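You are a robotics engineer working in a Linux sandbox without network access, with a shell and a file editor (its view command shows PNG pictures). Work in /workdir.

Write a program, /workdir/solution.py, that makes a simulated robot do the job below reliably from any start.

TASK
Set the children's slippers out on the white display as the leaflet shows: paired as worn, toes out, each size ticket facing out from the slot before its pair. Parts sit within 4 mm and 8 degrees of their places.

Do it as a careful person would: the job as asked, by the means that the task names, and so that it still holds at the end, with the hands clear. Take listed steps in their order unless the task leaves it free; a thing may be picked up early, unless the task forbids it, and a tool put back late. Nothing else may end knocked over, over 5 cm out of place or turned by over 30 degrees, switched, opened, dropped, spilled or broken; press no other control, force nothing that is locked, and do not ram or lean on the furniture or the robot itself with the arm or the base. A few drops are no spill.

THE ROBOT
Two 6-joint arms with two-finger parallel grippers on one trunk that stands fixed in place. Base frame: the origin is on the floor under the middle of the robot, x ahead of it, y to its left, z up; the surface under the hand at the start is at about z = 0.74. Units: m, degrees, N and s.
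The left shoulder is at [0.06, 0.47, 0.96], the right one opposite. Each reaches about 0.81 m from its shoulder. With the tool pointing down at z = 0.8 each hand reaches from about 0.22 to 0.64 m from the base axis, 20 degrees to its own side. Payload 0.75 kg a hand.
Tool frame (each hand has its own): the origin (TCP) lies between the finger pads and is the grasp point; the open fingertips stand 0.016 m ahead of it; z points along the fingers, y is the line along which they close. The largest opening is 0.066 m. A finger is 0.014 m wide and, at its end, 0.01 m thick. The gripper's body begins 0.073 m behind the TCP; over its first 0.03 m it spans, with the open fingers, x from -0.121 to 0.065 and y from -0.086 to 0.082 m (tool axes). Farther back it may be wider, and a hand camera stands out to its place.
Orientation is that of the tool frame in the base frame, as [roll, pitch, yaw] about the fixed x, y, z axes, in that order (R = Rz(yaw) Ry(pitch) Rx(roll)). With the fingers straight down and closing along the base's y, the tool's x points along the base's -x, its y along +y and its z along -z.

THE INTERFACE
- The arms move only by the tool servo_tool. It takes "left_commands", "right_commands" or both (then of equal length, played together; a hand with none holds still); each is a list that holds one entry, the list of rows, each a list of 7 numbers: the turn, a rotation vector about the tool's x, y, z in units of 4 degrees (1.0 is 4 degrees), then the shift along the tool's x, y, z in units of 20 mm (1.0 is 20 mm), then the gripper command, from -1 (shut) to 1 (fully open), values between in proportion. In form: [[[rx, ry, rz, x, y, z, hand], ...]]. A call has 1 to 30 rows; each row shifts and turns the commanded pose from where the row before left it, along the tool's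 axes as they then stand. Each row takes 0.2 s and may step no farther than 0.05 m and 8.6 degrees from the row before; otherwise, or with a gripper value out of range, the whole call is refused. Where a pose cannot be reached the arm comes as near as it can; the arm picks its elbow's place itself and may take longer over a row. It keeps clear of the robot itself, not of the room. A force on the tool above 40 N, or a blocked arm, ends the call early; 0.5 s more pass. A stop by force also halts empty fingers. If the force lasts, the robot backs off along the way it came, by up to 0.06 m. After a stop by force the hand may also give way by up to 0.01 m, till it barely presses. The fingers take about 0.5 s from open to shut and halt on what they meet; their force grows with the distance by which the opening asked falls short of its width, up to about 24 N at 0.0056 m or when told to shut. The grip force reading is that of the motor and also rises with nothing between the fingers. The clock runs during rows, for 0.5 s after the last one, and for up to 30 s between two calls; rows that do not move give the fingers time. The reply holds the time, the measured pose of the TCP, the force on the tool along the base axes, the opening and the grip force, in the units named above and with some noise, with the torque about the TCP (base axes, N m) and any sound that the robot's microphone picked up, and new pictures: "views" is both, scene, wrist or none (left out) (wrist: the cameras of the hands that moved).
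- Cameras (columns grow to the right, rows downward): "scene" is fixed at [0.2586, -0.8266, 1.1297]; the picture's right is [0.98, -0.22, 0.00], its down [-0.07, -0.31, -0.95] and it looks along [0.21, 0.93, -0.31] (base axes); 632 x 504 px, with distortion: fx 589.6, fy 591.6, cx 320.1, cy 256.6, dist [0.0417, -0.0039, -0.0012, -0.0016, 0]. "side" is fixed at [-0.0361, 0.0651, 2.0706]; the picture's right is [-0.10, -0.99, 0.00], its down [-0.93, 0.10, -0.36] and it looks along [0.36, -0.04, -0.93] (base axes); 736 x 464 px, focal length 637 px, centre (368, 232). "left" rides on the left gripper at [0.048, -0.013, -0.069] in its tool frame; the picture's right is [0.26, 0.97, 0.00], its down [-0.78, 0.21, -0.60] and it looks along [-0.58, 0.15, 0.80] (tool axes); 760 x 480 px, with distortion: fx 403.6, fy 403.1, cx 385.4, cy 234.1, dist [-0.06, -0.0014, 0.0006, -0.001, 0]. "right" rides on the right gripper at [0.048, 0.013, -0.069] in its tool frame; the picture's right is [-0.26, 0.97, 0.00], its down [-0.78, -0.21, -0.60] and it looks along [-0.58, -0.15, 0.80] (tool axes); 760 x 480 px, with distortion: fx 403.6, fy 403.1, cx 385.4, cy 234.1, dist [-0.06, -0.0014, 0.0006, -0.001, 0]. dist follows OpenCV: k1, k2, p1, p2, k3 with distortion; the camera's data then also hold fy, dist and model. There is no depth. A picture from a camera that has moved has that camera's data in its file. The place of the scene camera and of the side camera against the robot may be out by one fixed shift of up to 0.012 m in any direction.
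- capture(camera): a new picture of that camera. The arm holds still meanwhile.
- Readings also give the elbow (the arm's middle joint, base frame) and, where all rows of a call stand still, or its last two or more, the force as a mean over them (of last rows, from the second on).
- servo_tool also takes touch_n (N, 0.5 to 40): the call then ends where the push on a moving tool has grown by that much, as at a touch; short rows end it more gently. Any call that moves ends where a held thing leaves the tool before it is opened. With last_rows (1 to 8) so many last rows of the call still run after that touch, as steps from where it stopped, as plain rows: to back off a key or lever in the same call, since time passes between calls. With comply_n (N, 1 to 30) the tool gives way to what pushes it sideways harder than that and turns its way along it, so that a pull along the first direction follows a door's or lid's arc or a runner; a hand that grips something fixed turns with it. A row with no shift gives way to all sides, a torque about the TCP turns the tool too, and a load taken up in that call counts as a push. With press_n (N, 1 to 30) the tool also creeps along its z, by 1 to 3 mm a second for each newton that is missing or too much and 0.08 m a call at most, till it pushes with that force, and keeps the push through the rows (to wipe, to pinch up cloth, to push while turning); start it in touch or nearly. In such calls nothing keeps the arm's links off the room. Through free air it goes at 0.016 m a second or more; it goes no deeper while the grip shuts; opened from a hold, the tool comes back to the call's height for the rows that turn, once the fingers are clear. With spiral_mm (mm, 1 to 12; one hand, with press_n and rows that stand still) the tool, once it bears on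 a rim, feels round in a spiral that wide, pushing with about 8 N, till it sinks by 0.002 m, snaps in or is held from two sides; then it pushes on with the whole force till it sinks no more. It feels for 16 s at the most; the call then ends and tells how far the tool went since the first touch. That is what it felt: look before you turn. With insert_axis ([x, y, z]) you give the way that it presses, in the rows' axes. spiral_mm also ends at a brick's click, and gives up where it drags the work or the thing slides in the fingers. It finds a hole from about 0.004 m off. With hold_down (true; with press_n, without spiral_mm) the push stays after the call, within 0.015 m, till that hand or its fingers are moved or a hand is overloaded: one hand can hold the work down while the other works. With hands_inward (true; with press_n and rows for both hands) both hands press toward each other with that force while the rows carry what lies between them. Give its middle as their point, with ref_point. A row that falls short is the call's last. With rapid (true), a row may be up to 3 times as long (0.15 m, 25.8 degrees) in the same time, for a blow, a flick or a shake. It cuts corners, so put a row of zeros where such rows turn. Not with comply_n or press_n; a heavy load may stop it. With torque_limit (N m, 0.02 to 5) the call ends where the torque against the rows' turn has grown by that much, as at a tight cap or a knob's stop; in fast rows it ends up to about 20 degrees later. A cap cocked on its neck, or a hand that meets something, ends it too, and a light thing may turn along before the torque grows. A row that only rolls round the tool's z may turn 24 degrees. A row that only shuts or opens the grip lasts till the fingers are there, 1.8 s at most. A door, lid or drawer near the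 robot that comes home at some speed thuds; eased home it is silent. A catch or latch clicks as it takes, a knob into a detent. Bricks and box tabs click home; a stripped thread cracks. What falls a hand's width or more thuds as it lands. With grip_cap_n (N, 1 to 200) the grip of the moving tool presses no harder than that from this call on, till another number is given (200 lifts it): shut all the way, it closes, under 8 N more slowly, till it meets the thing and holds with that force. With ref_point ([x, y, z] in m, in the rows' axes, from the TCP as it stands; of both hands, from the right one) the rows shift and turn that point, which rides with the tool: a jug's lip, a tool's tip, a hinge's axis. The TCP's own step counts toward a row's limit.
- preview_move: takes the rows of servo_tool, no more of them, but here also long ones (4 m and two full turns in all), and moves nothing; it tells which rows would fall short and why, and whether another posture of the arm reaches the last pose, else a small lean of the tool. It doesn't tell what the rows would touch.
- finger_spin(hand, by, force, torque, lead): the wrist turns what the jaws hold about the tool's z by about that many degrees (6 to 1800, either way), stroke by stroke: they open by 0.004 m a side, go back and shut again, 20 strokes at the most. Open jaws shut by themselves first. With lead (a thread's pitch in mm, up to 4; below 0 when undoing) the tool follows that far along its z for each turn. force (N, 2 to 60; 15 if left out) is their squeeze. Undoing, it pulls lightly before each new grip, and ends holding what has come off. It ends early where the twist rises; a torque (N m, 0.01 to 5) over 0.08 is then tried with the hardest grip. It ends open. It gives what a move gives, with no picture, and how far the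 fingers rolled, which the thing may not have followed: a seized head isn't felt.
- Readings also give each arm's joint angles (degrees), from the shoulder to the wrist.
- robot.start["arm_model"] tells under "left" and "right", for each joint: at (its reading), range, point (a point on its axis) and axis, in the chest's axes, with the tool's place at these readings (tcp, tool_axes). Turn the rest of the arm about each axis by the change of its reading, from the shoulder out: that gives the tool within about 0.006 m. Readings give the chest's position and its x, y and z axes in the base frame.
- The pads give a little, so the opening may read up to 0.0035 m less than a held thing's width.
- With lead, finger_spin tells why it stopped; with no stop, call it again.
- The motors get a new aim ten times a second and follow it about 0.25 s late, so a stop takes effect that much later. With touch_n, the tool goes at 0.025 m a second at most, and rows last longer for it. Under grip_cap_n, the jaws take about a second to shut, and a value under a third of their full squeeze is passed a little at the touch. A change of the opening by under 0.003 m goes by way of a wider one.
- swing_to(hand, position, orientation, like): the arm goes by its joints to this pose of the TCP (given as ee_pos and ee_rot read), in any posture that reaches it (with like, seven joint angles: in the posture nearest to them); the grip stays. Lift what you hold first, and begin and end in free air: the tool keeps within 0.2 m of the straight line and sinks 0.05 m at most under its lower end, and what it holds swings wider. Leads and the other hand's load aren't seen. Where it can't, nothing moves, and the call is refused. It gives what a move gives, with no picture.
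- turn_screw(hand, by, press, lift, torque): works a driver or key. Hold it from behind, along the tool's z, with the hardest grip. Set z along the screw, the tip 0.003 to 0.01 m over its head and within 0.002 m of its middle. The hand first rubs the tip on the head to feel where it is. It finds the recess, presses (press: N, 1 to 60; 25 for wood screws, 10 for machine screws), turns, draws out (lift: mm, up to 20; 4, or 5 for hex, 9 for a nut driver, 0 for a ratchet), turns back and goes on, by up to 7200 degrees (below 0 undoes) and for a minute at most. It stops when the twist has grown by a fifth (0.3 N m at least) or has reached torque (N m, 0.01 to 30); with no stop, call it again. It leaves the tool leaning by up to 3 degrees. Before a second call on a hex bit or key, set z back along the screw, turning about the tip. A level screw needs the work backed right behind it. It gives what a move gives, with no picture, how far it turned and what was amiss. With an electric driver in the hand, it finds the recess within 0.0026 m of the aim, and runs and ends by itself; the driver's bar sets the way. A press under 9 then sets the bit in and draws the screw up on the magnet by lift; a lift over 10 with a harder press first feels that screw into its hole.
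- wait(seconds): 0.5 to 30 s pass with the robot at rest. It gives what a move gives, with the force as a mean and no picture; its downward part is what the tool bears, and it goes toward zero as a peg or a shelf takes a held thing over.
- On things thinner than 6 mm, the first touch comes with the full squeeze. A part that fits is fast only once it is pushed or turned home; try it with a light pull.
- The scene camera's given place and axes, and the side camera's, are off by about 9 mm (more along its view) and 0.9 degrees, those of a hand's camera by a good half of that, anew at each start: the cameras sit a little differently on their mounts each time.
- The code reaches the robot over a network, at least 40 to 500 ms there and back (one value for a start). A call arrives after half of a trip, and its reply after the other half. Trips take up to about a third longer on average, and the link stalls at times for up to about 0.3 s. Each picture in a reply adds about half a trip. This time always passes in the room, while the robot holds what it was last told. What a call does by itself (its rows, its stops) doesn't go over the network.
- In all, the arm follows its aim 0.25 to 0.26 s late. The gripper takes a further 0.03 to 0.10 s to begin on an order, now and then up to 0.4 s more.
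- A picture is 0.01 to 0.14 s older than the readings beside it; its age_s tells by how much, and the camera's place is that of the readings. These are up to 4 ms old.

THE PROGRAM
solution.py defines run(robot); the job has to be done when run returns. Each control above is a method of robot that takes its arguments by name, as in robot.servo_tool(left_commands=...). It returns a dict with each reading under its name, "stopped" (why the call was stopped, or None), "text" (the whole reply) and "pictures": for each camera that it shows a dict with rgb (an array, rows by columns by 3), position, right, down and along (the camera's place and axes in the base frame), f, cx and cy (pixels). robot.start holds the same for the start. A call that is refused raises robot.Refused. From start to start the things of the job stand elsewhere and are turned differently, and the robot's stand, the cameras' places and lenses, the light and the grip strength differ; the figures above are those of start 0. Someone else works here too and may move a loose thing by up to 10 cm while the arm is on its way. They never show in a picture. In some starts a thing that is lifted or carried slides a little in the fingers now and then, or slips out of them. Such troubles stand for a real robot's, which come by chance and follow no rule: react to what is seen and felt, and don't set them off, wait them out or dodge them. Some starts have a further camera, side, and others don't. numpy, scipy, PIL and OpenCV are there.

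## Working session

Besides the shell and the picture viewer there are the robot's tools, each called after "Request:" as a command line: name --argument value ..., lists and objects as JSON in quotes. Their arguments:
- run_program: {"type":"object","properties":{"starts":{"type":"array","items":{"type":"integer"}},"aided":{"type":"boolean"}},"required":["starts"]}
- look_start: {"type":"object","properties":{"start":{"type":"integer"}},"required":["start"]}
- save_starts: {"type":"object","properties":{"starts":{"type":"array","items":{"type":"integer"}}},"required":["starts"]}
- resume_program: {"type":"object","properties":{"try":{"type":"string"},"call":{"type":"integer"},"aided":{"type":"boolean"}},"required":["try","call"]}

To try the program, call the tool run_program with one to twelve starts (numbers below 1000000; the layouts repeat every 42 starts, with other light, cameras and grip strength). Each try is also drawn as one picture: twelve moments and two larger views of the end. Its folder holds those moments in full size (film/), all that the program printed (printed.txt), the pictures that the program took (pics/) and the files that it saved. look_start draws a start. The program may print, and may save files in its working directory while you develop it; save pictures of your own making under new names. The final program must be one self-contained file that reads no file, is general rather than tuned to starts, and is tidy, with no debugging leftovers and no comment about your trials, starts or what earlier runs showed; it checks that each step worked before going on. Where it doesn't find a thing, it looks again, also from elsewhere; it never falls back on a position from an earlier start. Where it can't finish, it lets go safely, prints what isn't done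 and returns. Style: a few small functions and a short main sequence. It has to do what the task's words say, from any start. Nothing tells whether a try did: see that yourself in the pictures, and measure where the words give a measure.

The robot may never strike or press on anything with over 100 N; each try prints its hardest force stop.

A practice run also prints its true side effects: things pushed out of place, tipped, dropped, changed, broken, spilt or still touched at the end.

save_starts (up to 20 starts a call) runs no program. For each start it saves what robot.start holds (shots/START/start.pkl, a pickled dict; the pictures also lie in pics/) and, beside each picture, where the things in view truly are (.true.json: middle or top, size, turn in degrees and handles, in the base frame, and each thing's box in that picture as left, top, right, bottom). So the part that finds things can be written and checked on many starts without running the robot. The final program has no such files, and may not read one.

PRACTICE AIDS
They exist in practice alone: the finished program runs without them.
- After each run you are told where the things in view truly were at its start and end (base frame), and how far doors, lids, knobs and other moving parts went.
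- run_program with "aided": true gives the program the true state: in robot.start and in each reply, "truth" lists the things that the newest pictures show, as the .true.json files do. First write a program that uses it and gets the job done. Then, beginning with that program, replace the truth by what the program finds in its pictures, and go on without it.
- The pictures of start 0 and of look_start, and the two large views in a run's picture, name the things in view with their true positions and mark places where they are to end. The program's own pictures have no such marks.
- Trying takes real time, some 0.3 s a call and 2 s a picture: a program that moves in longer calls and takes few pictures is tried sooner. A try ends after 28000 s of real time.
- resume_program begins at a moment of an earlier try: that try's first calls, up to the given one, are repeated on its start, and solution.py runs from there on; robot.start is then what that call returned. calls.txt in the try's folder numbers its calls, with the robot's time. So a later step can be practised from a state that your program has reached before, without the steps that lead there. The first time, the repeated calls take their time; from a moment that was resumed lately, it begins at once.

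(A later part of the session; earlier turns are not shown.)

```bash
cd /workdir; cat src/c_vision.py src/d_things.py
```

```text
# ---------------------------------------------------------------- pictures

class View:
    """A hand camera's picture with the place it was taken from."""

    def __init__(self, picture, frame):
        self.rgb, self.frame = np.asarray(picture["rgb"], np.uint8), frame
        self.lens = np.array([[picture["f"], 0, picture["cx"]],
                              [0, picture.get("fy", picture["f"]), picture["cy"]], [0, 0, 1.0]])
        self.dist = np.array(picture.get("dist", np.zeros(5)), float)
        self.shade = cv2.GaussianBlur(np.log(self.rgb.astype(np.float32) + 15), (0, 0), 0.8)
        self.free = np.zeros(self.rgb.shape[:2], np.uint8)
        self.free[3:-3, 3:-3] = 1

    @property
    def eye(self):
        return self.frame[:3, 3]

    def hide(self, points, margin=9):
        """Takes the outline round these points out of the picture."""
        pixels = self.project(points, limit=3.0)
        pixels = pixels[pixels[:, 0] > -9000].astype(np.int32)
        if len(pixels) > 2:
            hull = cv2.convexHull(pixels)
            cv2.fillConvexPoly(self.free, hull, 0)
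            cv2.polylines(self.free, [hull], True, 0, 2 * margin)

    def project(self, points, limit=1.3):
        local = (points - self.eye) @ self.frame[:3, :3]
        x, y = np.moveaxis(local[..., :2] / np.maximum(local[..., 2:], 1e-6), -1, 0)
        k1, k2, p1, p2, _ = self.dist
        square = np.minimum(x * x + y * y, 1.7)
        scale = 1 + k1 * square + k2 * square ** 2
        plane = np.stack([x * scale + 2 * p1 * x * y + p2 * (square + 2 * x * x),
                          y * scale + p1 * (square + 2 * y * y) + 2 * p2 * x * y], -1)
        pixels = plane * np.diag(self.lens)[:2] + self.lens[:2, 2]
        return np.where((np.hypot(x, y) < limit)[..., None], pixels, -9999).astype(np.float32)

    def sample(self, points):
        """Log colours at a table of points, and which of them are in sight."""
        pixels = self.project(points)
        return (cv2.remap(self.shade, pixels, None, cv2.INTER_LINEAR),
                cv2.remap(self.free, pixels, None, cv2.INTER_NEAREST) > 0)

    def slopes(self, pixels):
        return cv2.undistortPoints(np.reshape(pixels, (-1, 1, 2)).astype(float), self.lens, self.dist)[:, 0]

    def rays(self, pixels):
        slopes = self.slopes(pixels)
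        return unit(np.c_[slopes, np.ones(len(slopes))] @ self.frame[:3, :3].T)

    def on_level(self, rays, z):
        return self.eye + rays * (z - self.eye[2]) / np.minimum(rays[:, 2:], -0.05)


def find_edges(view, points, normals, darker, reach):
    """How far along its normal an edge lies from each point, and how sure that is.

    Where darker is set, only those edges count that turn darker along the normal.
    """
    pixel = norm(points - view.eye, axis=1) / view.lens[0, 0]
    span = np.maximum(reach, 2.5 * pixel)[:, None]
    steps = np.linspace(-1, 1, 31) * span
    shade, seen = view.sample(points[:, None] + steps[..., None] * normals[:, None])
    change = np.gradient(shade, axis=1)
    slope = np.where(darker[:, None], np.maximum(-change[..., :2].sum(2), 0), norm(change, axis=2)) * pixel[:, None] / (span / 15)
    peaks = (slope[:, 1:-1] >= slope[:, :-2]) & (slope[:, 1:-1] > slope[:, 2:])
    rated = peaks * np.minimum(slope[:, 1:-1], 0.3) * np.exp(-np.linspace(-1.2, 1.2, 29) ** 2)
    rows, best = np.arange(len(points)), rated.argmax(1) + 1
    before, peak, after = (slope[rows, best + i] for i in (-1, 0, 1))
    fraction = np.clip((after - before) / (4 * peak - 2 * before - 2 * after + 1e-9), -0.5, 0.5)
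    sure = np.clip(peak / 0.08 - 0.25, 0, 1) * peaks.any(1)
    return steps[rows, best] + fraction * span[:, 0] / 15, sure, seen.all(1), pixel


class Loft:
    """A smooth body, given as rings of points; its edges are its outline as seen."""

    def __init__(self, rings):
        self.points = rings
        around = np.roll(rings, -1, 1) - np.roll(rings, 1, 1)
        self.normals = unit(np.cross(around, np.gradient(rings, axis=0)))

    def edges(self, eye):
        facing = np.sum(unit(eye - self.points) * self.normals, -1)
        both, found = np.dstack([self.points, self.normals, facing]), []
        for one, other in ((both[1:], both[:-1]), (both, np.roll(both, 1, 1))):
            crossing = one[..., 6] * other[..., 6] < 0
            one, other = one[crossing], other[crossing]
            found.append(one + (other - one) * one[:, 6:] / (one[:, 6:] - other[:, 6:]))
        found = np.vstack(found)
        return found[:, :3], unit(found[:, 3:6]), np.zeros(len(found), bool)


class Wire:
    """Straight edges, given as lines through corners in mm. A bright face lies to their left."""

    def __init__(self, lines, step):
        points, ways = [], []
        for line in lines:
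            for start, end in zip(np.array(line[:-1]) * MM, np.array(line[1:]) * MM):
                count = int(norm(end - start) / (step * MM)) + 2
                points.append(start + (np.arange(count)[:, None] + 0.5) / count * (end - start))
                ways.append(np.tile(unit(end - start), (count, 1)))
        self.points, self.ways = np.vstack(points), np.vstack(ways)

    def edges(self, eye):
        return self.points, unit(np.cross(self.ways, eye - self.points)), np.ones(len(self.points), bool)


class Card:
    """A box standing on its frame's origin, with a bright label on the face toward -x; sizes in mm."""

    def __init__(self, size, label):
        half, parts = np.array(size) / 2, []
        for along, one, other in ((1, 2, 0), (2, 0, 1)):
            for a, b in grid((1, -1), (1, -1)):
                faces, way = np.eye(3)[[one, other]] * [[a], [b]], np.eye(3)[along] * half
                middle = faces.sum(0) * half + half * UP
                parts.append((Wire([[middle - way, middle + way]], 2), faces))
        corners = [(-half[0], y, z) for y, z, _ in rim(*label, 0)][::-1]
        for side, step in zip(zip(corners, corners[1:]), (0.5, 2, 0.5, 2)):
            parts.append((Wire([side], step), [[-1, 0, 0], [0, 0, 0]]))
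        self.points, self.ways = (np.vstack([getattr(wire, name) for wire, _ in parts]) for name in ("points", "ways"))
        self.faces = np.vstack([np.tile(faces, (len(wire.points), 1, 1)) for wire, faces in parts])

    def edges(self, eye):
        facing = np.sort(np.einsum("nki,ni->nk", self.faces, unit(eye - self.points)), axis=1)
        shown = (facing[:, 1] > 0) & ((facing[:, 0] <= 0) | (facing[:, 0] > 0.4))
        return self.points[shown], unit(np.cross(self.ways, eye - self.points))[shown], ~self.faces[shown, 1].any(1)


def edge_misses(shape, frame, views, reach, relief):
    """For each edge point in sight: place, normal, distance to the edge seen, sureness, pixel size.

    Also tells how many there would be if nothing stood in front of them.
    """
    found, offered = [np.zeros((0, 9))], 0
    for view in views:
        points, normals, darker = shape.edges(apply(inv(frame), view.eye))
        points, normals = apply(frame, points), normals @ frame[:3, :3].T
        shown = view.sample(points[None])[1][0]
        offered += shown.sum()
        if relief is not None:
            shown[shown] = relief.in_sight(points[shown], view.eye)
        if shown.any():
            miss, sure, seen, pixel = find_edges(view, points[shown], normals[shown], darker[shown], reach)
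            found.append(np.c_[points[shown], normals[shown], miss, sure, pixel][seen])
    return np.vstack(found), offered


Fit = namedtuple("Fit", "frame support")
STANDING = np.r_[0.02, 0.02, 0.0007, 0.2 * DEG, 0.2 * DEG, 20 * DEG]
RESTING = np.r_[0.002, 0.002, 0.001, 0.5 * DEG, 0.5 * DEG, 3 * DEG]
LOOSE = np.r_[0.02, 0.02, 0.01, np.full(3, 15 * DEG)]


def fit(shape, start, views, reaches, relief=None, spread=STANDING):
    """Moves a shape onto its edges, sought within each of the reaches (mm) in turn.

    Spread tells how freely it shifts and turns; support is the share of its edges that are met.
    """
    frame = start
    for reach in reaches:
        found, offered = edge_misses(shape, frame, views, reach * MM, relief)
        points, normals, (miss, sure, pixel) = found[:, :3], found[:, 3:6], found[:, 6:].T
        slopes = np.c_[normals, np.cross(points - frame[:3, 3], normals)] * spread
        step, gone = np.zeros(6), offset(start, frame) / spread
        for _ in range(4):
            weighted = slopes.T * sure / ((0.3 * reach * MM + pixel) ** 2 + (miss - slopes @ step) ** 2) / 8
            step = np.linalg.solve(weighted @ slopes + np.eye(6), weighted @ miss - gone)
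        frame = moved(frame, step * spread)
    met = sure * np.exp(-((miss - slopes @ step) / (min(0.7, reach ** 2 / 5) * MM + pixel)) ** 2)
    return Fit(frame, met.sum() / (max(len(met), 0.75 * offered) + 10))


MAP_CELL, MAP_X, MAP_Y = 0.004, np.arange(0.2, 0.9, 0.004), np.arange(-0.68, 0.68, 0.004)


def mosaic(views, z):
    """The table from above: what most of the steep views show at this height."""
    points = grid(MAP_X, MAP_Y, [z]).reshape(len(MAP_X), len(MAP_Y), 3)
    layers = []
    for view in views:
        shade, seen = view.sample(points)
        layers.append(np.where((seen & (unit(view.eye - points)[..., 2] > 0.6))[..., None], shade, np.inf))
    layers = np.sort(layers, axis=0)
    middle = np.take_along_axis(layers, np.isfinite(layers).sum(0, keepdims=True) // 2, 0)[0]
    return np.where(np.isfinite(middle), middle, np.median(middle[np.isfinite(middle[..., 0])], axis=0))


def search(picture, patches, yaws):
    """The place on the table where a mosaic best shows a pattern.

    Each patch is two corners in mm, and weights for the mean log colour between them.
    """
    best, reach = (-np.inf, None), np.arange(-110, 111) * MAP_CELL / MM
    for yaw in yaws:
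        spots = (grid(reach, reach) @ turn(2, yaw)[:2, :2]).reshape(len(reach), len(reach), 2)
        masks = [np.all((spots >= low) & (spots < high), axis=2) for low, high, _ in patches]
        kernel = sum(mask[..., None] * np.array(patch[2]) / mask.sum() for mask, patch in zip(masks, patches))
        score = sum(cv2.filter2D(picture[..., k], -1, kernel[..., k], borderType=cv2.BORDER_REPLICATE) for k in range(3))
        i, j = np.unravel_index(score.argmax(), score.shape)
        if score[i, j] > best[0]:
            best = score[i, j], pose([MAP_X[i], MAP_Y[j], TABLE_Z], turn(2, yaw))
    return best[1]


# ---------------------------------------------------------------- the things

# Shape of a right slipper in mm, toe along x: length, sole height, degrees that it is askew when
# set straight, roundness of the heel's back, squareness of the section at heel and vamp, then half
# widths and heights at the stations below.
Kind = namedtuple("Kind", "length sole skew back square widths heights")
WIDTH_STATIONS = [-1, -0.7, -0.35, 0, 0.35, 0.7, 1]
HEIGHT_STATIONS = [-1, -0.75, -0.4, -0.24, -0.12, 0.15, 0.5, 0.8, 1]
KINDS = {
    "pink": Kind(139, 9.1, -3, 0.31, (2.7, 2.8), (26.5, 29.3, 26.3, 27.1, 29.9, 34, 31.1),
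                 (17.9, 17.2, 21.6, 33, 43, 39.6, 34.7, 34.3, 29.1)),
    "purple": Kind(150, 6.3, -2.5, 0.08, (5.2, 2.7), (32.8, 32.5, 27.7, 29.1, 33, 38.4, 35.6),
                   (51.5, 50.2, 44.7, 47.1, 47, 43.1, 40.7, 40.4, 35.4)),
    "black": Kind(161, 8.2, -1.8, 0.11, (3.7, 2.4), (30.5, 33.6, 28.2, 30.4, 34.5, 39.7, 36.4),
                  (59.1, 55.6, 48.4, 49.8, 51.5, 46.8, 44.8, 44.5, 38.9)),
    "grey": Kind(172, 11.4, -0.8, 0.09, (4.8, 2.8), (36.9, 36, 30.2, 32.4, 36.1, 42, 38.2),
                 (61.9, 58.9, 56.6, 55.9, 56.2, 54.9, 46.7, 45.1, 41.7)),
}
FEET = {"right": 1, "left": -1}


def slipper_rings(kind, foot, stations=45, around=28):
    along = -np.cos(np.linspace(0.03, np.pi - 0.03, stations))[:, None]
    angle = (np.arange(around) + 0.5) * 2 * np.pi / around
    cos, sin = np.cos(angle), np.sin(angle)
    power = np.where(sin > 0, 2 / np.interp(along, [-0.3, 0], kind.square), 0.45)
    width = (1 - along ** 2) ** 0.42 * PchipInterpolator(WIDTH_STATIONS, kind.widths)(along)
    ends = (1 - along ** 2) ** np.where(along < 0, kind.back, 0.3)
    dome = ends * (PchipInterpolator(HEIGHT_STATIONS, kind.heights)(along) - kind.sole)
    y = width * np.sign(cos) * np.abs(cos) ** power + FEET[foot] * 1.4 * np.maximum(along - 0.3, 0) ** 2
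    z = kind.sole + np.where(sin > 0, dome, -kind.sole) * np.abs(sin) ** power
    return np.dstack([np.broadcast_to(along * kind.length / 2, y.shape), y, z]) * MM


def vamp_points(kind, foot):
    """A table of points, 1 mm apart, on the front of a slipper's upper."""
    top = slipper_rings(kind, foot, 120, 100)[:, :50].reshape(-1, 3)
    cells = grid(np.arange(-6, 0.36 * kind.length), np.arange(-20, 21)) * MM
    return np.c_[cells, griddata(top[:, :2], top[:, 2], cells)].reshape(-1, 41, 3)


SLIPPERS = {(kind, foot): Loft(slipper_rings(KINDS[kind], foot)) for kind in KINDS for foot in FEET}
VAMPS = {(kind, foot): vamp_points(KINDS[kind], foot) for kind, foot in SLIPPERS}
SLIPPER_MIDDLE = pose([0, 0, 0.025])
DISC = np.array([-0.036, 0.0, 0.013])  # green in a right slipper, red in a left one
# Log colours against the white of the deck.
SLIPPER_COLOURS = {"pink": (-0.06, -0.31, -0.27), "purple": (-0.78, -0.81, -0.7),
                   "black": (-1.31, -1.35, -1.39), "grey": (-0.42, -0.44, -0.44)}
TICKET_COLOURS = {"pink": (-0.6, -0.92, -0.85), "purple": (-0.94, -1.14, -0.82),
                  "black": (-1.65, -1.71, -1.72), "grey": (-0.95, -0.99, -0.99)}


def block(low, high):
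    """Points on the top of a box given in mm."""
    return grid(*(np.linspace(a, b, int((b - a) / 2) + 2) for a, b in zip(low[:2], high[:2])), [high[2]]) * MM


def framed(middle, half, band, weights):
    """Patches that rate a rectangle against the band round it."""
    (a, b), weights = half, np.array(weights, float)
    patches = [((-a, -b), (a, b), 4), ((-a - band, -b), (-a, b), -1), ((a, -b), (a + band, b), -1),
               ((-a, -b - band), (a, -b), -1), ((-a, b), (a, b + band), -1)]
    return [(np.add(low, middle), np.add(high, middle), share * weights) for low, high, share in patches]


# The display's frame: on the table under the middle of its front face, x to the back.
DECK_Z, SLOT_X, SLOT_TOP, SLOT_FLOOR = 0.029, -0.0068, 0.018, 0.004
BAYS = {"pink": 237, "purple": 79, "black": -79, "grey": -237}
DIVIDERS = (-316, -158, 0, 158, 316)
LEAFLET = np.array([[x, y, min(280, 1.73 * (x - 200))] for x, y in grid(range(200, 400, 2), range(-280, 280, 2))]) * MM
DISPLAY_TOP = np.vstack([block((0, -317.5), (185, 317.5, 29)), block((185, -317.5), (190, 317.5, 57.5)), LEAFLET]
                        + [block((2, y - 1.5), (185, y + 1.5, 38)) for y in DIVIDERS]
                        + [block((-12.6, y - 30), (0, y + 30, 18)) for y in BAYS.values()])
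DISPLAY_PATTERN = framed((92, 0), (92, 317), 24, (1, 0, 0)) + framed((204, 0), (8, 312), 16, (1, -1, 0))
SLOT_LINES = {kind: [[(0, y + 30, 18.2), (-12.6, y + 30, 18.2), (-12.6, y - 30, 18.2), (0, y - 30, 18.2)],
                     rim((-9.1, y - 25.9), (-4.6, y + 25.9), 17.9)[::-1]] for kind, y in BAYS.items()}
DECK_LINES = [rim((1.9, y - 1.4), (182, y + 1.4), 37.9) for y in DIVIDERS] + [
    [(0, 317.5, 29), (0, -317.5, 29)],
    [(185.4, y, z) for y, z in ((-309.4, 40.4), (309.4, 40.4), (309.4, 56.3), (-309.4, 56.3), (-309.4, 40.4))]]
DISPLAY_EDGES = Wire(DECK_LINES + sum(SLOT_LINES.values(), []), 6)

# The tray's frame: on the table under its middle, y along it.
TRAY_FLOOR, TRAY_INSIDE = 0.004, np.array([0.0935, 0.396])
TRAY_TOP = np.vstack([block((x - 2, -400), (x + 2, 400, 26)) for x in (-95.5, 95.5)]
                     + [block((-97.5, y - 2), (97.5, y + 2, 26)) for y in (-398, 398)]
                     + [block((-97.5, -400), (97.5, 400, 4))])
TRAY_PATTERN = framed((0, 0), (97, 400), 16, (1, 0, -1))
TRAY_EDGES = Wire([rim((-97.5, -400), (97.5, 400), 26), rim((-93.5, -396), (93.5, 396), 26)[::-1]], 8)

# Other things stand beyond the tray's ends.
NEIGHBOURS = np.vstack([block((-150, 420), (100, 600, 35)), block((-150, -700), (500, -500, 62))])

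# A ticket's frame: in the middle of its lower edge, the print toward -x. The holder's is turned alike.
TICKET = Card((3, 50, 42), ((-21.3, 14.7), (21.3, 26.85)))
TICKET_GROUND = grid([-1.5], [-22, -20, -18, 18, 20, 22], [30, 33, 36, 39]) * MM
TICKET_SIZE = grid([-1.5], np.arange(-14, 14.1, 0.5), [31, 33, 35, 37]).reshape(-1, 4, 3) * MM
TICKET_MIDDLE = pose([0, 0, 0.021])
TICKET_PLAIN = grid([0], (-21, -8, 8, 21), (-17, -10, 10, 17)) * MM  # these two from its middle
TICKET_BESIDE = np.vstack([grid([0], (-30, 30), (-17, -6, 6, 17)), grid([0], (-21, -8, 8, 21), (-26, 26))]) * MM
TICKET_FLIPS = [TICKET_MIDDLE @ pose(axes=np.diag(signs)) @ inv(TICKET_MIDDLE)
                for signs in ((1, 1, 1), (1, -1, -1), (-1, 1, -1), (-1, -1, 1))]
HOLDER_SLOTS = [pose([x * MM, 0, 0.006]) for x in (-54, -18, 18, 54)]
HOLDER_TOP = np.vstack([block((-72, -40), (72, 40, 6))] + [block((x - 6, -30), (x + 6, 30, 20)) for x in (-54, -18, 18, 54)])
HOLDER_PATTERN = framed((-10, 0), (72, 40), 16, (1, 0, -1))
HOLDER_EDGES = Wire([rim((-72, -40), (72, 40), 6)] + [rim((x - 6.3, -30), (x + 6.3, 30), 20) for x in (-54, -18, 18, 54)], 3)

TICKETS = [(kind, "ticket") for kind in KINDS]
SHAPES = {**SLIPPERS, **dict.fromkeys(TICKETS, TICKET)}
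SKINS = {(kind, foot): slipper_rings(KINDS[kind], foot, 120, 100).reshape(-1, 3) for kind, foot in SLIPPERS}
SKINS.update(dict.fromkeys(TICKETS, grid((-1.5, 1.5), np.linspace(-25, 25, 26), np.linspace(0, 42, 22)) * MM))

# What may stand on the table before anything has been seen.
CLUTTER = np.array([[x, y, np.clip(TABLE_Z + 1.73 * (x - 0.685), 0.82, 1.03)]
                    for x, y in grid(np.arange(0.26, 1.0, 0.005), np.arange(-0.85, 0.85, 0.005))])


class Relief:
    """A map of how high the things on the table stand."""
    CORNER, CELL, SHAPE = np.array([0.0, -0.9]), 0.0025, (440, 720)

    def __init__(self, clouds):
        heights = np.full(self.SHAPE, TABLE_Z, np.float32)
        for points in clouds:
            np.maximum.at(heights, self.cells(points), points[:, 2].astype(np.float32))
        self.tight = cv2.morphologyEx(heights, cv2.MORPH_CLOSE, np.ones((3, 3)))
        self.wide = cv2.dilate(heights, np.ones((7, 7)))

    def cells(self, points):
        return tuple(np.clip((points[:, :2] - self.CORNER) / self.CELL, 0, np.array(self.SHAPE) - 1).astype(int).T)

    def clearance(self, frame, points, wide=False):
        points = apply(frame, points)
        return (points[:, 2] - (self.wide if wide else self.tight)[self.cells(points)]).min()

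    def in_sight(self, points, eye):
        along = points[:, None] + unit(eye - points)[:, None] * np.arange(0.005, 0.11, 0.005)[:, None]
        along = along.reshape(-1, 3)
        return (along[:, 2] > self.tight[self.cells(along)] - 0.001).reshape(len(points), 21).all(1)
```

```bash
cd /workdir; cat src/e_ways.py src/f_survey.py src/h_plan.py
```

```text
# ---------------------------------------------------------------- getting about

HEADROOM = 0.026
Shot = namedtuple("Shot", "arm picture joints opening")


def raised(arm, tool, height):
    """The pose lifted, and drawn in toward the shoulder if the arm needs that."""
    inward = unit((arm.shoulder - tool[:3, 3]) * [1, 1, 0])
    options = [moved(tool, height * (UP + share * inward)) for share in (0, 0.08, 0.16, 0.3, 0.6)]
    return next((option for option in options if arm.reaches(option, tool)), None)


def way_out(tool):
    """The steepest direction that does not take a finger toward what lies between them."""
    return unit(UP - tool[2, 1] * tool[:3, 1])


def backed(tool, distance=0.055):
    return moved(tool, distance * way_out(tool))


def find_way(arm, relief, start, end, points):
    """The lowest free way, up, across and down, for the gripper and its load, or None."""
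    for first, last in sorted(itertools.product((0, 0.03, 0.05, 0.07, 0.09, 0.12, 0.18), repeat=2), key=sum):
        up, over = raised(arm, start, first) if first else start, raised(arm, end, last) if last else end
        if up is None or over is None or min(relief.clearance(tool, points, wide=True) for tool in (up, over)) < HEADROOM:
            continue
        middle = arm.sweep(up, over)
        if all(relief.clearance(tool, points, wide=True) >= HEADROOM for tool in middle):
            return (between(start, up) + [up] if first else []) + middle + ([over] + between(over, end) if last else [])
    return None


def move(arm, relief, goal, load=()):
    way = find_way(arm, relief, arm.goal, goal, np.vstack([gripper_points(arm.opening), *load]))
    if way is None:
        raise Trouble(f"no free way for the {arm.side} arm")
    arm.realign()
    arm.lead = np.zeros(6)
    arm.go(way)


def park(arm, relief):
    if norm(offset(arm.goal, arm.home)) > 0.01:
        move(arm, relief, arm.home)


def travel(arm, relief, goal, load=()):
    """Moves one arm over the table, with the other out of its way."""
    park(arm.other, relief)
    move(arm, relief, goal, load)


def take_shot(arm):
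    return Shot(arm, arm.robot.capture(camera=arm.side)["pictures"][arm.side], arm.joints(), arm.read("grip_width"))


def develop(shot):
    """The view of a shot, placed by the arm's calibration, with the fingers taken out."""
    arm, given = shot.arm, camera_frame(shot.picture)
    view = View(shot.picture, arm.camera(shot.joints, given, arm.errors))
    view.shade -= arm.white
    view.tool = arm.correction(shot.joints, arm.errors) @ given @ inv(arm.lens_mount)
    for finger in finger_points(shot.opening):
        view.hide(apply(view.tool, finger))
    return view


def look(arm):
    return develop(take_shot(arm))


def aim_camera(arm, target, distance, slant, bearing, roll):
    """The tool pose that shows the target a little above the fingers.

    The camera stands off by slant toward bearing; roll is where its picture's foot points.
    """
    along = -turn(2, bearing) @ turn(1, slant) @ UP
    right = unit(np.cross(turn(2, roll)[:, 0], along))
    axes = np.c_[right, np.cross(along, right), along] @ turn(0, -8 * DEG)
    return pose(target - distance * along, axes) @ inv(arm.lens_mount)


def viewpoints(arm, relief, frame, side, distance):
    """Tool poses that show a thing, with a cost that favours those from this side of it and along its length."""
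    target, side, now = frame[:3, 3] + 0.025 * UP, frame[:3, :3] @ unit(np.array(side)), arm.inverse(arm.tool)
    bearings = [np.arctan2(way[1], way[0]) for way in (arm.shoulder - target, side)[:1 + (side[2] < 0.97)]]
    found, points = [], gripper_points(FULL_OPENING)
    for slant, bearing, roll in grid(np.arange(0, 70, 10) * DEG, bearings, np.arange(0, 360, 20) * DEG):
        tool = aim_camera(arm, target, distance, slant, bearing, heading(frame) + roll)
        if arm.reaches(tool) and relief.clearance(tool, points, wide=True) > HEADROOM:
            askew, q = norm(side - turn(2, bearing) @ turn(1, slant) @ UP), arm.inverse(tool)
            stretch = max(36 - q[2] / DEG, 0) / 5  # the readings are poor where the elbow is nearly straight
            found.append((4 * askew + abs(np.sin(roll)) + 0.5 * np.abs(q - now).max() + stretch ** 2, arm, tool))
    return found


def look_at(arms, relief, frame, side=UP, distance=0.21, unlike=()):
    """The best view of a place that these arms can take, and that differs from some earlier ones."""
    choices = [(cost, arm, tool) for one in arms for cost, arm, tool in viewpoints(one, relief, frame, side, distance)
               if all(norm(offset(tool, view.tool)[3:]) > 30 * DEG for view in unlike)]
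    if not choices:
        raise Trouble("no arm has a view of that place")
    _, arm, tool = min(choices, key=lambda choice: choice[0])
    arm.opening = FULL_OPENING
    travel(arm, relief, tool)
    arm.go([], rest=2)
    return look(arm)


# ---------------------------------------------------------------- survey and calibration

# For the right arm, mirrored for the left: target x, y and distance in cm, slant, bearing, roll.
SURVEY = [(42, -42, 28, 0, 0, 0), (60, -36, 30, 30, 180, 0), (53, -35, 26, 26, 270, 330), (42, -35, 26, 30, 300, 210),
          (46, -30, 26, 30, 210, 150), (42, -30, 28, 0, 0, 90), (42, -20, 26, 30, 0, 150), (50, -10, 26, 30, 120, 180),
          (42, 0, 26, 30, 180, 120), (60, -15, 30, 30, 180, 330), (42, -18, 28, 0, 0, 330), (42, -6, 28, 0, 0, 270),
          (60, 3, 30, 30, 200, 270)]
ERROR_SPREAD = np.r_[np.full(6, 1.5 * DEG), np.full(3, 0.006), np.full(3, 0.5 * DEG)]


def survey(arm):
    """Shots of the table from many postures."""
    relief, mirror, shots = Relief([CLUTTER]), -SIDES[arm.side], []
    for x, y, distance, slant, bearing, roll in SURVEY:
        target = np.array([x, mirror * y, 77]) / 100
        travel(arm, relief, aim_camera(arm, target, distance / 100, slant * DEG, mirror * bearing * DEG, mirror * roll * DEG))
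        arm.go([], rest=2)
        shots.append(take_shot(arm))
    return shots


def features(view):
    """Directions, in the camera's axes, of the distinct spots of a picture, and what they look like."""
    grey = (255 * (view.rgb.mean(2) / 255) ** 0.7).astype(np.uint8)
    spots, marks = cv2.SIFT_create(1200, contrastThreshold=0.015).detectAndCompute(grey, None)
    slopes = view.slopes(np.array([spot.pt for spot in spots]) - 0.25)
    return unit(np.c_[slopes, np.ones(len(spots))]), np.sqrt(marks / marks.sum(1, keepdims=True))


def common_spots(views, found, most=80):
    """Pairs of directions toward spots that look alike in two views and lie at about the same place."""
    (rays, marks), (other_rays, other_marks) = found
    likeness = marks @ other_marks.T
    best, (runner_up, winner) = likeness.argmax(1), np.partition(likeness, -2, axis=1)[:, -2:].T
    pairs = np.stack([rays, other_rays[best]], 1)
    places = [view.on_level(pairs[:, k] @ view.frame[:3, :3].T, 0.78) for k, view in enumerate(views)]
    good = ((1 - winner < 0.64 * (1 - runner_up)) & (likeness.argmax(0)[best] == np.arange(len(best)))
            & (norm(rays - other_rays[best], axis=1) > 0.02) & (norm(places[0] - places[1], axis=1) < 0.09))
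    return pairs[np.flatnonzero(good)[np.argsort(-winner[good])[:most * (good.sum() >= 8)]]]


def calibrate(arms, shots):
    """Sets the errors of both arms so that the rays to each common spot meet."""
    views, given = [develop(shot) for shot in shots], [camera_frame(shot.picture) for shot in shots]
    found, index, rays = [features(view) for view in views], [], []
    for i, j in itertools.combinations(range(len(shots)), 2):
        rays.append(common_spots((views[i], views[j]), (found[i], found[j])))
        index += [(i, j)] * len(rays[-1])
    index, rays = np.array(index), np.vstack(rays)

    def misses(errors):
        errors = dict(zip(arms, errors.reshape(2, -1) * ERROR_SPREAD))
        frames = np.array([shot.arm.camera(shot.joints, frame, errors[shot.arm]) for shot, frame in zip(shots, given)])
        one, other = np.einsum("nkij,nkj->kni", frames[index, :3, :3], rays)
        base = frames[index[:, 1], :3, 3] - frames[index[:, 0], :3, 3]
        planes = np.cross(base, one), np.cross(base, other)
        return np.sum(planes[0] * other, 1) / norm(np.hstack(planes), axis=1)

    errors = np.zeros(24)
    for scale in np.geomspace(0.05, 0.002, 14):
        miss = misses(errors)
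        slopes = np.array([misses(errors + 1e-4 * step) - miss for step in np.eye(24)]) / 1e-4
        weighted = slopes / (scale ** 2 + miss ** 2) / 10
        errors -= np.linalg.solve(weighted @ slopes.T + np.eye(24), weighted @ miss + errors)
    for arm, found in zip(arms, errors.reshape(2, -1)):
        arm.errors = found * ERROR_SPREAD
    return np.median(np.abs(misses(errors)))


# ---------------------------------------------------------------- planning

Hold = namedtuple("Hold", "frame width cost firm")  # frame: of the tool, in that of the thing
Leg = namedtuple("Leg", "arm hold place")
GRAZING = 40  # the cost of a grip whose fingers brush another thing
# Where the fingertips take a right slipper (x, y, z), the height about which they lean, and its width there; mm.
WAISTS = {"pink": (0, -0.6, 15, 11, 55), "purple": (0, -1.0, 21, 15.5, 58),
          "black": (-3, -1.3, 25, 17, 59), "grey": (-10, -0.9, 29, 25, 59)}
TIP = pose([-0.002, 0, -FINGERTIP])
LENS = np.array([0.048, 0, -0.069])
LEANING, WALL_GAP = 7 * DEG, 0.001


def slipper_holds(kind, foot):
    """Grips across the waist: from the toe's side or the heel's, pitched that way and leaning aside."""
    x, y, z, pivot, width = np.array(WAISTS[kind]) * MM
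    holds = []
    for end, pitch, lean in grid((1, -1), (0, 12, 24, 34, 42, 50, 56), np.arange(-36, 37, 6)):
        if end == 1 or (pitch <= 24 and abs(lean) <= 18):
            slanted = turn(2, np.pi * (end == 1)) @ turn(1, -pitch * DEG) @ POINTING_DOWN
            frame = (pose([x + 0.004 * (pitch > 30), FEET[foot] * y, pivot], turn(0, lean * DEG))
                     @ pose([0, 0, z - pivot + 0.004 * (abs(lean) / 36) ** 2], slanted) @ TIP)
            holds.append(Hold(frame, width, (pitch / 35) ** 2 + (lean / 16) ** 2 + 0.2 * (end < 0), True))
    return holds


def side_holds(kind):
    """Grips on the sole and the vamp of a slipper that lies on its side."""
    height = np.interp(40 / KINDS[kind].length, HEIGHT_STATIONS, KINDS[kind].heights) * MM
    return [Hold(pose([0.02, 0, height / 2], turn(0, side * np.pi / 2))
                 @ pose([0, 0, -0.008], turn(2, end) @ turn(1, -pitch * DEG) @ POINTING_DOWN) @ TIP, height, 8 + (pitch / 35) ** 2, False)
            for side, end, pitch in grid((1, -1), (0, np.pi), (0, 20, 40))]


def firm_holds():
    """Grips on a ticket's two side edges, from the front."""
    return [Hold(pose([0, 0, 0.033], turn(1, -pitch * DEG) @ POINTING_DOWN) @ pose([-0.005, 0, -0.014]),
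                 0.0495, ((pitch - 25) / 20) ** 2, True) for pitch in np.arange(0, 60, 5)]


def tip_holds():
    """Grips on two opposite edges of a ticket by the very fingertips, from all round; best if the camera sees its face."""
    holds = []
    for crosswise, pitch, roll, along in grid((0, 1), np.arange(-180, 180, 15) * DEG, (0, np.pi), (-1, 0, 1)):
        axes = turn(1, -pitch) @ POINTING_DOWN @ turn(2, roll)
        corners = np.array([[-0.002, 0, FINGERTIP], [0.006, 0, FINGERTIP]]) @ axes.T
        deepest = corners[np.argmax(corners[:, 0] * np.sin(pitch))]
        frame = TICKET_MIDDLE @ pose(axes=turn(0, crosswise * np.pi / 2)) @ pose(0.012 * along * UP - deepest, axes)
        edge_on = abs(unit(apply(inv(TICKET_MIDDLE) @ frame, LENS))[0]) < 0.45
        holds.append(Hold(frame, 0.0495 - 0.008 * crosswise, 7 + 2 * abs(along) + crosswise + 5 * edge_on, False))
    return holds


def grip_cost(arm, fixtures, relief, tool, hands):
    """What speaks against a tool pose: a stretched arm or wrist, and things in the way of the gripper, opened wider and wider."""
    if tool[2, 2] > -0.35 or not arm.reaches(tool) or not arm.reaches(backed(tool), tool):
        return np.inf
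    way = [backed(tool, gap) for gap in (0, 0.015, 0.035)]
    if any(fixtures.clearance(step, hands[0]) < MM for step in way):
        return np.inf
    q = np.array([arm.inverse(tool), arm.inverse(backed(tool))])
    spare = np.minimum(q - JOINT_LOW, JOINT_HIGH - q).min(0) / DEG
    cost = (max(q[0, 1] / DEG - 58, 0) / 6) ** 2 + np.sum((np.maximum(9 - spare[3:], 0) / 3) ** 2)
    for points, price in zip(hands, (GRAZING, 6, 2)):
        clearance = min(relief.clearance(step, points) for step in way)
        if clearance < MM:
            return cost + price * (1 - 12 * clearance)
    return cost


def is_free(relief, key, place):
    """Whether a thing can stand there, with a little room round it."""
    body = SKINS[key][::7]
    return relief.clearance(place, (body + 0.002 * unit(body)) * [1, 1, 0]) > -0.003


def slipper_stops(scene):
    in_tray = [scene.tray @ pose([0, y, TRAY_FLOOR], turn(2, yaw)) for y, yaw in grid(np.arange(-0.345, 0.35, 0.015), (0, np.pi))]
    return in_tray + [scene.display @ pose([0.08, y * MM, DECK_Z], turn(2, np.pi)) for y in BAYS.values()]


def tipped_stops(key, stops):
    """Poses in which a slipper stands on an edge of its sole, and from which it settles on the sole."""
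    rolls = [turn(0, angle * DEG) for angle in (-40, 40)]
    return [stop @ pose(-(SKINS[key] @ roll[2]).min() * UP, roll) for stop in stops for roll in rolls]


def leaning_stops(scene, places, quarters=(0,), sides=(0,)):
    """Poses in which a ticket leans on the inside of the tray's far wall: on some of its edges, face out or in."""
    foot = TRAY_INSIDE[0] - WALL_GAP - 0.0015 / np.cos(LEANING) - 0.0217 * np.tan(LEANING)
    return [scene.tray @ pose([foot, y, TRAY_FLOOR + 0.0015 * np.sin(LEANING)], turn(1, LEANING))
            @ pose((0.021 + 0.004 * (quarter % 2)) * UP, turn(0, quarter * np.pi / 2) @ turn(2, side * np.pi)) @ inv(TICKET_MIDDLE)
            for y, quarter, side in grid(places, quarters, sides)]


def lying_stops(scene):
    """Poses in which a ticket lies flat in the tray, face up or down."""
    return [scene.tray @ pose([0, y, TRAY_FLOOR + 0.0015], turn(2, yaw * DEG) @ turn(1, pitch * DEG)) @ inv(TICKET_MIDDLE)
            for y, yaw, pitch in grid((-0.25, 0, 0.25), (0, 90, 180, 270), (90, -90))]


def cheapest(scene, arms, key, holds, stops):
    """The cost of the best way of a thing to its place, and its legs; at a stop between them it is gripped anew."""
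    fixtures, relief = scene.relief(scene.things), scene.relief([key])
    grips = list(itertools.product(arms, holds))
    hands = {width: [gripper_points(min(width + 0.011, FULL_OPENING) + room) for room in (0, 0.004, 0.008)]
             for width in {hold.width for hold in holds}}

    def costs(place):
        return [hold.cost + 3 + grip_cost(arm, fixtures, relief, place @ hold.frame, hands[hold.width]) for arm, hold in grips]

    places = [scene.things[key], scene.goal(key)]
    table = np.array([costs(place) for place in places])
    table[1, [not hold.firm for _, hold in grips]] = np.inf
    if table.max(0).min() > 6 and np.isfinite(table.min(1)).all():
        places += stops
        table = np.vstack([table] + [costs(place) for place in places[2:]])
    legs = np.maximum(table[:, None], table[None]) + 0.1 * np.minimum(table[:, None], table[None])
    totals, before = dijkstra(np.where(np.isfinite(legs.min(2)), legs.min(2), 0), indices=0, return_predecessors=True)
    route, node = [], 1
    while np.isfinite(totals[1]) and node:
        route.insert(0, Leg(*grips[legs[before[node], node].argmin()], places[node]))
        node = before[node]
    return totals[1], route


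def plan_slipper(scene, arms, key):
    relief = scene.relief([key])
    if not is_free(relief, key, scene.goal(key)):
        return np.inf, []
    holds, stops = slipper_holds(*key), [stop for stop in slipper_stops(scene) if is_free(relief, key, stop)]
    if scene.things[key][2, 2] < np.cos(50 * DEG):
        holds, stops = holds + side_holds(key[0]), stops + tipped_stops(key, stops)
    return cheapest(scene, arms, key, holds, stops)


def plan_ticket(scene, arms, key):
    stops = leaning_stops(scene, np.arange(-0.24, 0.25, 0.02))
    upright = cheapest(scene, arms, key, firm_holds(), stops)
    if upright[0] < GRAZING:
        return upright
    stops += leaning_stops(scene, (-0.25, 0, 0.25), range(4), (0, 1)) + lying_stops(scene)
    return cheapest(scene, arms, key, firm_holds() + tip_holds(), stops)


def plan(scene, arms, key):
    return (plan_slipper if key in SLIPPERS else plan_ticket)(scene, arms, key)
```

```bash
cd /workdir; sed -n 1,260p src/g_scene.py
```

```text
# ---------------------------------------------------------------- finding things

SEEN, STRAY_SEEN = 0.6, 0.77  # the least support for a thing that counts as found, and for a ticket outside a slot
MARKED, UNLIKELY = 0.3, 0.06  # the support that a slipper's known markings add, and that a tilt takes away
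DAYLIGHT = 0.7  # how much brighter a ticket shows when it lies flat
MARGINS = np.array([2.0, 2.6, 3.0, 3.4]) * MM
PAD = pose([0.004, 0, 0.015])  # where the fingertips hold a ticket, in the tool frame
SLIP = np.r_[0.02, 0.01, 0.02, 20 * DEG, 180 * DEG, 20 * DEG]  # how unlikely each shift and turn is there
JOLT = np.r_[0.007, 0.007, 0.005, np.full(3, 10 * DEG)]


class Scene:
    """Where things are. Slippers go by (kind, foot), tickets by (kind, "ticket")."""

    def __init__(self):
        self.display = self.tray = self.holder = None
        self.things, self.lost = {}, {}  # the poses of the things found, and the last ones of the others
        self.patterns = {}  # what each slipper's upper looked like when it was first found
        self.checked = set()  # the things seen from close by since they were last moved
        self.tries, self.searches = Counter(), Counter()  # times set on its place; times sought in vain

    def relief(self, without=(), tray=True):
        clouds = [apply(frame, SKINS[key]) for key, frame in self.things.items() if key not in without]
        fixtures = [(self.display, DISPLAY_TOP), (self.tray, NEIGHBOURS), (self.holder, HOLDER_TOP)] + [(self.tray, TRAY_TOP)] * tray
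        return Relief(clouds + [apply(frame, points) for frame, points in fixtures if frame is not None])

    def lose(self, key):
        if key in self.things:
            self.lost[key] = self.things.pop(key)
        self.checked.discard(key)

    def disturb(self, frame):
        """Notes that the things round a pose may have been touched."""
        self.checked = {key for key in self.checked if norm(offset(frame, self.things[key])[:3]) > 0.1}

    def standing(self, place, yaw):
        """The pose of a thing that stands there: on the deck, in the tray or on the table."""
        x, y, _ = apply(inv(self.display), place)
        if 0 < x < 0.185 and abs(y) < 0.317:
            base, level = self.display, DECK_Z
        else:
            inside = np.all(np.abs(apply(inv(self.tray), place)[:2]) < TRAY_INSIDE)
            base, level = self.tray, TRAY_FLOOR * inside
        return base @ pose([*apply(inv(base), place)[:2], level], turn(2, yaw - heading(base)))

    def is_propped(self, slipper):
        """Whether a slipper in this pose does not stand flat."""
        floor = self.standing((slipper @ SLIPPER_MIDDLE)[:3, 3], 0)
        return bool(slipper[2, 2] < np.cos(3 * DEG) or abs(slipper[2, 3] - floor[2, 3]) > 0.006)

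    def is_covered(self, key, frame):
        """Whether another slipper lies on a thing in this pose."""
        above = [apply(other, SKINS[slipper]) for slipper, other in self.things.items() if slipper in SLIPPERS and slipper != key
                 and self.is_propped(other) and offset(frame @ SLIPPER_MIDDLE, other @ SLIPPER_MIDDLE)[2] > 0]
        return Relief(above).clearance(frame, SKINS[key]) < -0.02

    def goal(self, key):
        kind, part = key
        if part == "ticket":
            return self.display @ pose([SLOT_X, BAYS[kind] * MM, SLOT_FLOOR])
        return self.display @ pose([0.093, (BAYS[kind] + 37.5 * FEET[part]) * MM, DECK_Z],
                                   turn(2, np.pi + FEET[part] * KINDS[kind].skew * DEG))

    def slots(self):
        return [self.holder @ slot for slot in HOLDER_SLOTS] + [self.goal(key) for key in TICKETS]

    def in_slot(self, frame):
        return any(norm(offset(slot @ TICKET_MIDDLE, frame @ TICKET_MIDDLE)[:3]) < 0.005 for slot in self.slots())

    def in_place(self, key):
        """Whether a thing is on its place; a slipper's margin grows with each try, a ticket may rock in its slot."""
        if key not in self.things:
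            return False
        error = offset(self.goal(key), self.things[key])
        if key in TICKETS:
            return norm(error[:3]) < 3 * MM and bool(np.all(np.abs(error[3:]) < np.array([4, 9, 6]) * DEG))
        return norm(error[:3]) < MARGINS[min(self.tries[key], len(MARGINS) - 1)] and norm(error[3:]) < 5 * DEG


def name(key):
    return f"{key[0]} ticket" if key in TICKETS else f"{key[1]} {key[0]} slipper"


def nearest(views, place, count):
    """The views that show a place best: steep and from close by."""
    showing = [view for view in views if view.sample(place[None, None])[1].all()]
    return sorted(showing, key=lambda view: norm((view.eye - place) * [2, 2, 1]))[:count]


def best_fits(shape, starts, views, reaches, relief, spread, count=1):
    return sorted((fit(shape, start, views, reaches, relief, spread) for start in starts), key=lambda found: -found.support)[:count]


def seek(shape, starts, views, relief, spread=STANDING, rounds=0):
    """The best fit from many rough poses; each round tries again round the best so far."""
    chance, scale = np.random.default_rng(0), 0.45 if shape is TICKET else 1
    coarse, fine = scale * np.array([12, 6]), scale * np.array([8, 5, 3, 2])
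    best = best_fits(shape, starts, views[:2], coarse, relief, spread, 3)
    best = best_fits(shape, [found.frame for found in best], views, fine, relief, spread, 3)
    for _ in range(rounds):
        starts = [moved(found.frame, chance.normal(size=6) * np.minimum(scale * JOLT, spread)) for found in best for _ in range(4)]
        best = sorted(best + best_fits(shape, starts, views, fine, relief, spread, 3), key=lambda found: -found.support)[:3]
    return best[0]


def ticket_near(frame, views, relief):
    """The best fit of a ticket that may have slid and tipped a little from this pose."""
    starts = [frame @ pose([x, 0, z + 0.029], turn(1, tip)) @ pose([0, 0, -0.029])
              for x, z, tip in grid((-0.005, 0, 0.005), (-0.005, 0, 0.005), (-0.16, 0, 0.16))]
    return seek(TICKET, starts, views, relief, LOOSE, 3)


def ticket_in_hand(view, held, relief):
    """The best fit of a ticket that may have slid a little in the fingers, and swung about them by much."""
    pad, expected = view.tool @ PAD, view.tool @ held

    def rating(found):
        return found.support - np.sum((offset(np.eye(4), inv(pad) @ found.frame @ inv(expected) @ pad) / SLIP) ** 2)

    best = [Fit(expected, 0)]
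    for shifts, swings, reaches, count in (((-4, 0, 4), range(-63, 64, 7), (4, 2.5, 1.5), 5),
                                           ([0], (-4, 0, 4), (3, 2, 1.3, 0.9), 2), ((-1.5, 0, 1.5), (-3, 0, 3), (2, 1.3, 0.9), 1)):
        starts = [pad @ pose([x * MM, 0, z * MM], turn(1, swing * DEG)) @ inv(pad) @ found.frame
                  for found in best for x, z, swing in grid(shifts, shifts, swings)]
        best = sorted((fit(TICKET, start, [view], reaches, relief, LOOSE) for start in starts), key=rating)[-count:]
    return best[0]


def colour_at(views, points):
    samples = [shade[seen] for shade, seen in (view.sample(points[None]) for view in views)]
    return np.median(np.vstack(samples), axis=0) if sum(map(len, samples)) > 8 else None


def colour_gap(colour, other, lit=0):
    """How unlike two log colours are; the hue counts for more than the light, which may be stronger by lit."""
    light = np.mean(colour - other, axis=-1, keepdims=True)
    return np.abs(light - np.clip(light, 0, lit))[..., 0] + 2.5 * norm(colour - other - light, axis=-1)


def has_colour(views, points, kind, colours, lit=0):
    colour = colour_at(views, points)
    gaps = {} if colour is None else {other: colour_gap(colour - lit, colours[other]) for other in colours}
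    return bool(gaps) and min(gaps, key=gaps.get) == kind and gaps[kind] < 0.6


def shows_print(views, frame):
    """Whether the size is printed where it would be on a ticket in this pose; None if no view can tell."""
    samples = [view.sample(apply(frame, TICKET_SIZE)) for view in views if unit(apply(inv(frame), view.eye))[0] < -0.2]
    contrasts = [np.median(np.abs(shade[3:] - shade[:-3]).mean(2)) for shade, seen in samples if seen.all()]
    return bool(max(contrasts) > 0.04) if contrasts else None


def lies_flat(ticket):
    return abs(ticket[2, 0]) > 0.93


def resting_poses(scene, frame):
    """The poses near this one in which a ticket is seated in a slot or lies flat."""
    middle = frame @ TICKET_MIDDLE
    poses = [slot for slot in scene.slots() if norm(offset(slot @ TICKET_MIDDLE, middle)[:3]) < 0.016]
    if lies_flat(frame):
        floor = scene.standing(middle[:3, 3], np.arctan2(middle[1, 2], middle[0, 2]))
        poses.append(floor @ pose([0, 0, 0.0015], turn(1, np.pi / 2) @ turn(2, np.pi * (middle[2, 0] > 0))) @ inv(TICKET_MIDDLE))
    return poses


def read_ticket(scene, key, found, views, last):
    """A ticket's fit, or one at rest that does nearly as well, turned to agree with its print or else its last pose."""
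    ranks = {True: 2, None: 1, False: 0}
    starts = resting_poses(scene, found.frame) + resting_poses(scene, last)
    for at_rest in best_fits(TICKET, starts, views, (2.5, 1.5, 1.1, 0.9), scene.relief([key]), RESTING):
        if at_rest.support > found.support - 0.16:
            found = Fit(at_rest.frame, max(found.support, at_rest.support))
    return found._replace(frame=max((found.frame @ flip for flip in TICKET_FLIPS),
                                    key=lambda frame: (ranks[shows_print(views, frame)], -norm(offset(last, frame)[3:]))))


def is_there(scene, key, found, views):
    """Whether a fit shows this thing: by its outline and its colour, and by a ticket's print."""
    if key in SLIPPERS:
        upper = apply(found.frame, SLIPPERS[key].points[22:34, 3:11].reshape(-1, 3))
        return found.support > SEEN and has_colour(views, upper, key[0], SLIPPER_COLOURS)
    return (found.support > (SEEN if scene.in_slot(found.frame) else STRAY_SEEN) and shows_print(views, found.frame) is not False
            and has_colour(views, apply(found.frame, TICKET_GROUND), key[0], TICKET_COLOURS, DAYLIGHT * abs(found.frame[2, 0])))


def find_fixture(views, picture, pattern, edges, yaws):
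    seed = search(picture, pattern, yaws * DEG)
    starts = [seed @ pose(shift * MM) for shift in grid((-10, 0, 10), (-5, 5), [0])]
    found, = best_fits(edges, starts, views, (8, 5, 3), None, STANDING * [1, 1, 3, 1, 1, 1])
    return fit(edges, found.frame, views, (3, 2, 1.5), None, STANDING * [1, 1, 3, 2, 2, 1])


def disc_mask(view, foot):
    """The pixels that have the colour of this foot's mark."""
    red, green, blue = np.moveaxis(view.shade, 2, 0)
    mask = green - np.maximum(red, blue) > 0.13 if foot == "right" else 2 * np.minimum(red - green, 1) - np.abs(green - blue) > 0.85
    return cv2.morphologyEx(mask.astype(np.uint8) & view.free, cv2.MORPH_CLOSE, np.ones((7, 7)))


def discs(scene, views, foot):
    """Places where the mark of this foot shows, save in the slippers that are known."""
    places = []
    for view in views:
        _, _, boxes, middles = cv2.connectedComponentsWithStats(disc_mask(view, foot))
        for (_, _, width, height, area), ray in zip(boxes[1:], view.rays(middles)[1:]):
            place = view.on_level(ray[None], 0.77)[0]
            place = view.on_level(ray[None], scene.standing(place, 0)[2, 3] + DISC[2])[0]
            pixel = norm(place - view.eye) / view.lens[0, 0] / MM
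            if area * pixel ** 2 > 45 and max(width, height) * pixel < 34 and ray[2] < -0.7 and place[0] < scene.display[0, 3] + 0.19:
                places.append((area * pixel ** 2, place))
    known, kept = [apply(frame, DISC) for key, frame in scene.things.items() if key in SLIPPERS], []
    for _, place in sorted(places, key=lambda entry: -entry[0]):
        if all(norm(place - other) > 0.027 for other in known + kept):
            kept.append(place)
    return kept


def pattern(key, frame, views):
    """The fine markings that the views show on the upper of a slipper in this pose, scaled to a norm of one."""
    total = np.zeros(VAMPS[key].shape)
    for shade, seen in (view.sample(apply(frame, VAMPS[key])) for view in views):
        layers = np.dstack([shade, np.ones_like(seen)]) * seen[..., None]
        fine, coarse = (cv2.GaussianBlur(layers, (0, 0), blur) for blur in (0.8, 4))
        total = total + (fine[..., :3] / (fine[..., 3:] + 1e-3) - coarse[..., :3] / (coarse[..., 3:] + 1e-3)) * seen[..., None]
    return unit(total.ravel())


def likeness(scene, key, frame, views):
    return scene.patterns[key] @ pattern(key, frame, views) if key in scene.patterns else 0


def level_slipper(scene, key, near, views, relief):
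    """The best fit of a slipper that stands flat near this pose: by its known markings, and then by its outline."""
    def rating(frame):
        return likeness(scene, key, frame, views)

    near, middle = scene.standing((near @ SLIPPER_MIDDLE)[:3, 3], heading(near)), pose([0.022, 0, 0])
    best = max((near @ pose(shift * MM) for shift in 2.5 * grid(range(-5, 6), range(-4, 5), [0])), key=rating)
    for step in (1.5, 1.5, 1.5, 1, 1, 0.6, 0.6, 0.3):
        best = max((best @ middle @ pose([x * MM, y * MM, 0], turn(2, 2 * yaw * DEG)) @ inv(middle)
                    for x, y, yaw in step * grid(*[(-1, 0, 1)] * 3)), key=rating)
    start, reaches = (best, (2.5, 1.5)) if rating(best) > SEEN else (near, (7, 4, 2.5, 1.5))
    found = fit(SLIPPERS[key], start, views, reaches, relief)
    return Fit(found.frame, found.support + MARKED * max(rating(found.frame), 0))


def tilted_slipper(scene, key, near, views, relief):
    """The best fit of a slipper however it lies near this pose; its markings tell how it is rolled."""
    found = seek(SLIPPERS[key], [near], views, relief, LOOSE, 2)
    rolled = [found.frame @ SLIPPER_MIDDLE @ pose(axes=turn(0, roll * DEG)) @ inv(SLIPPER_MIDDLE) for roll in range(-18, 19, 3)]
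    marks = [likeness(scene, key, frame, views) for frame in rolled]
    if max(marks) > 0.45:
        return Fit(rolled[np.argmax(marks)], found.support + MARKED * max(marks) - UNLIKELY)
    return Fit(found.frame, found.support - UNLIKELY)


def track(scene, key, views):
```

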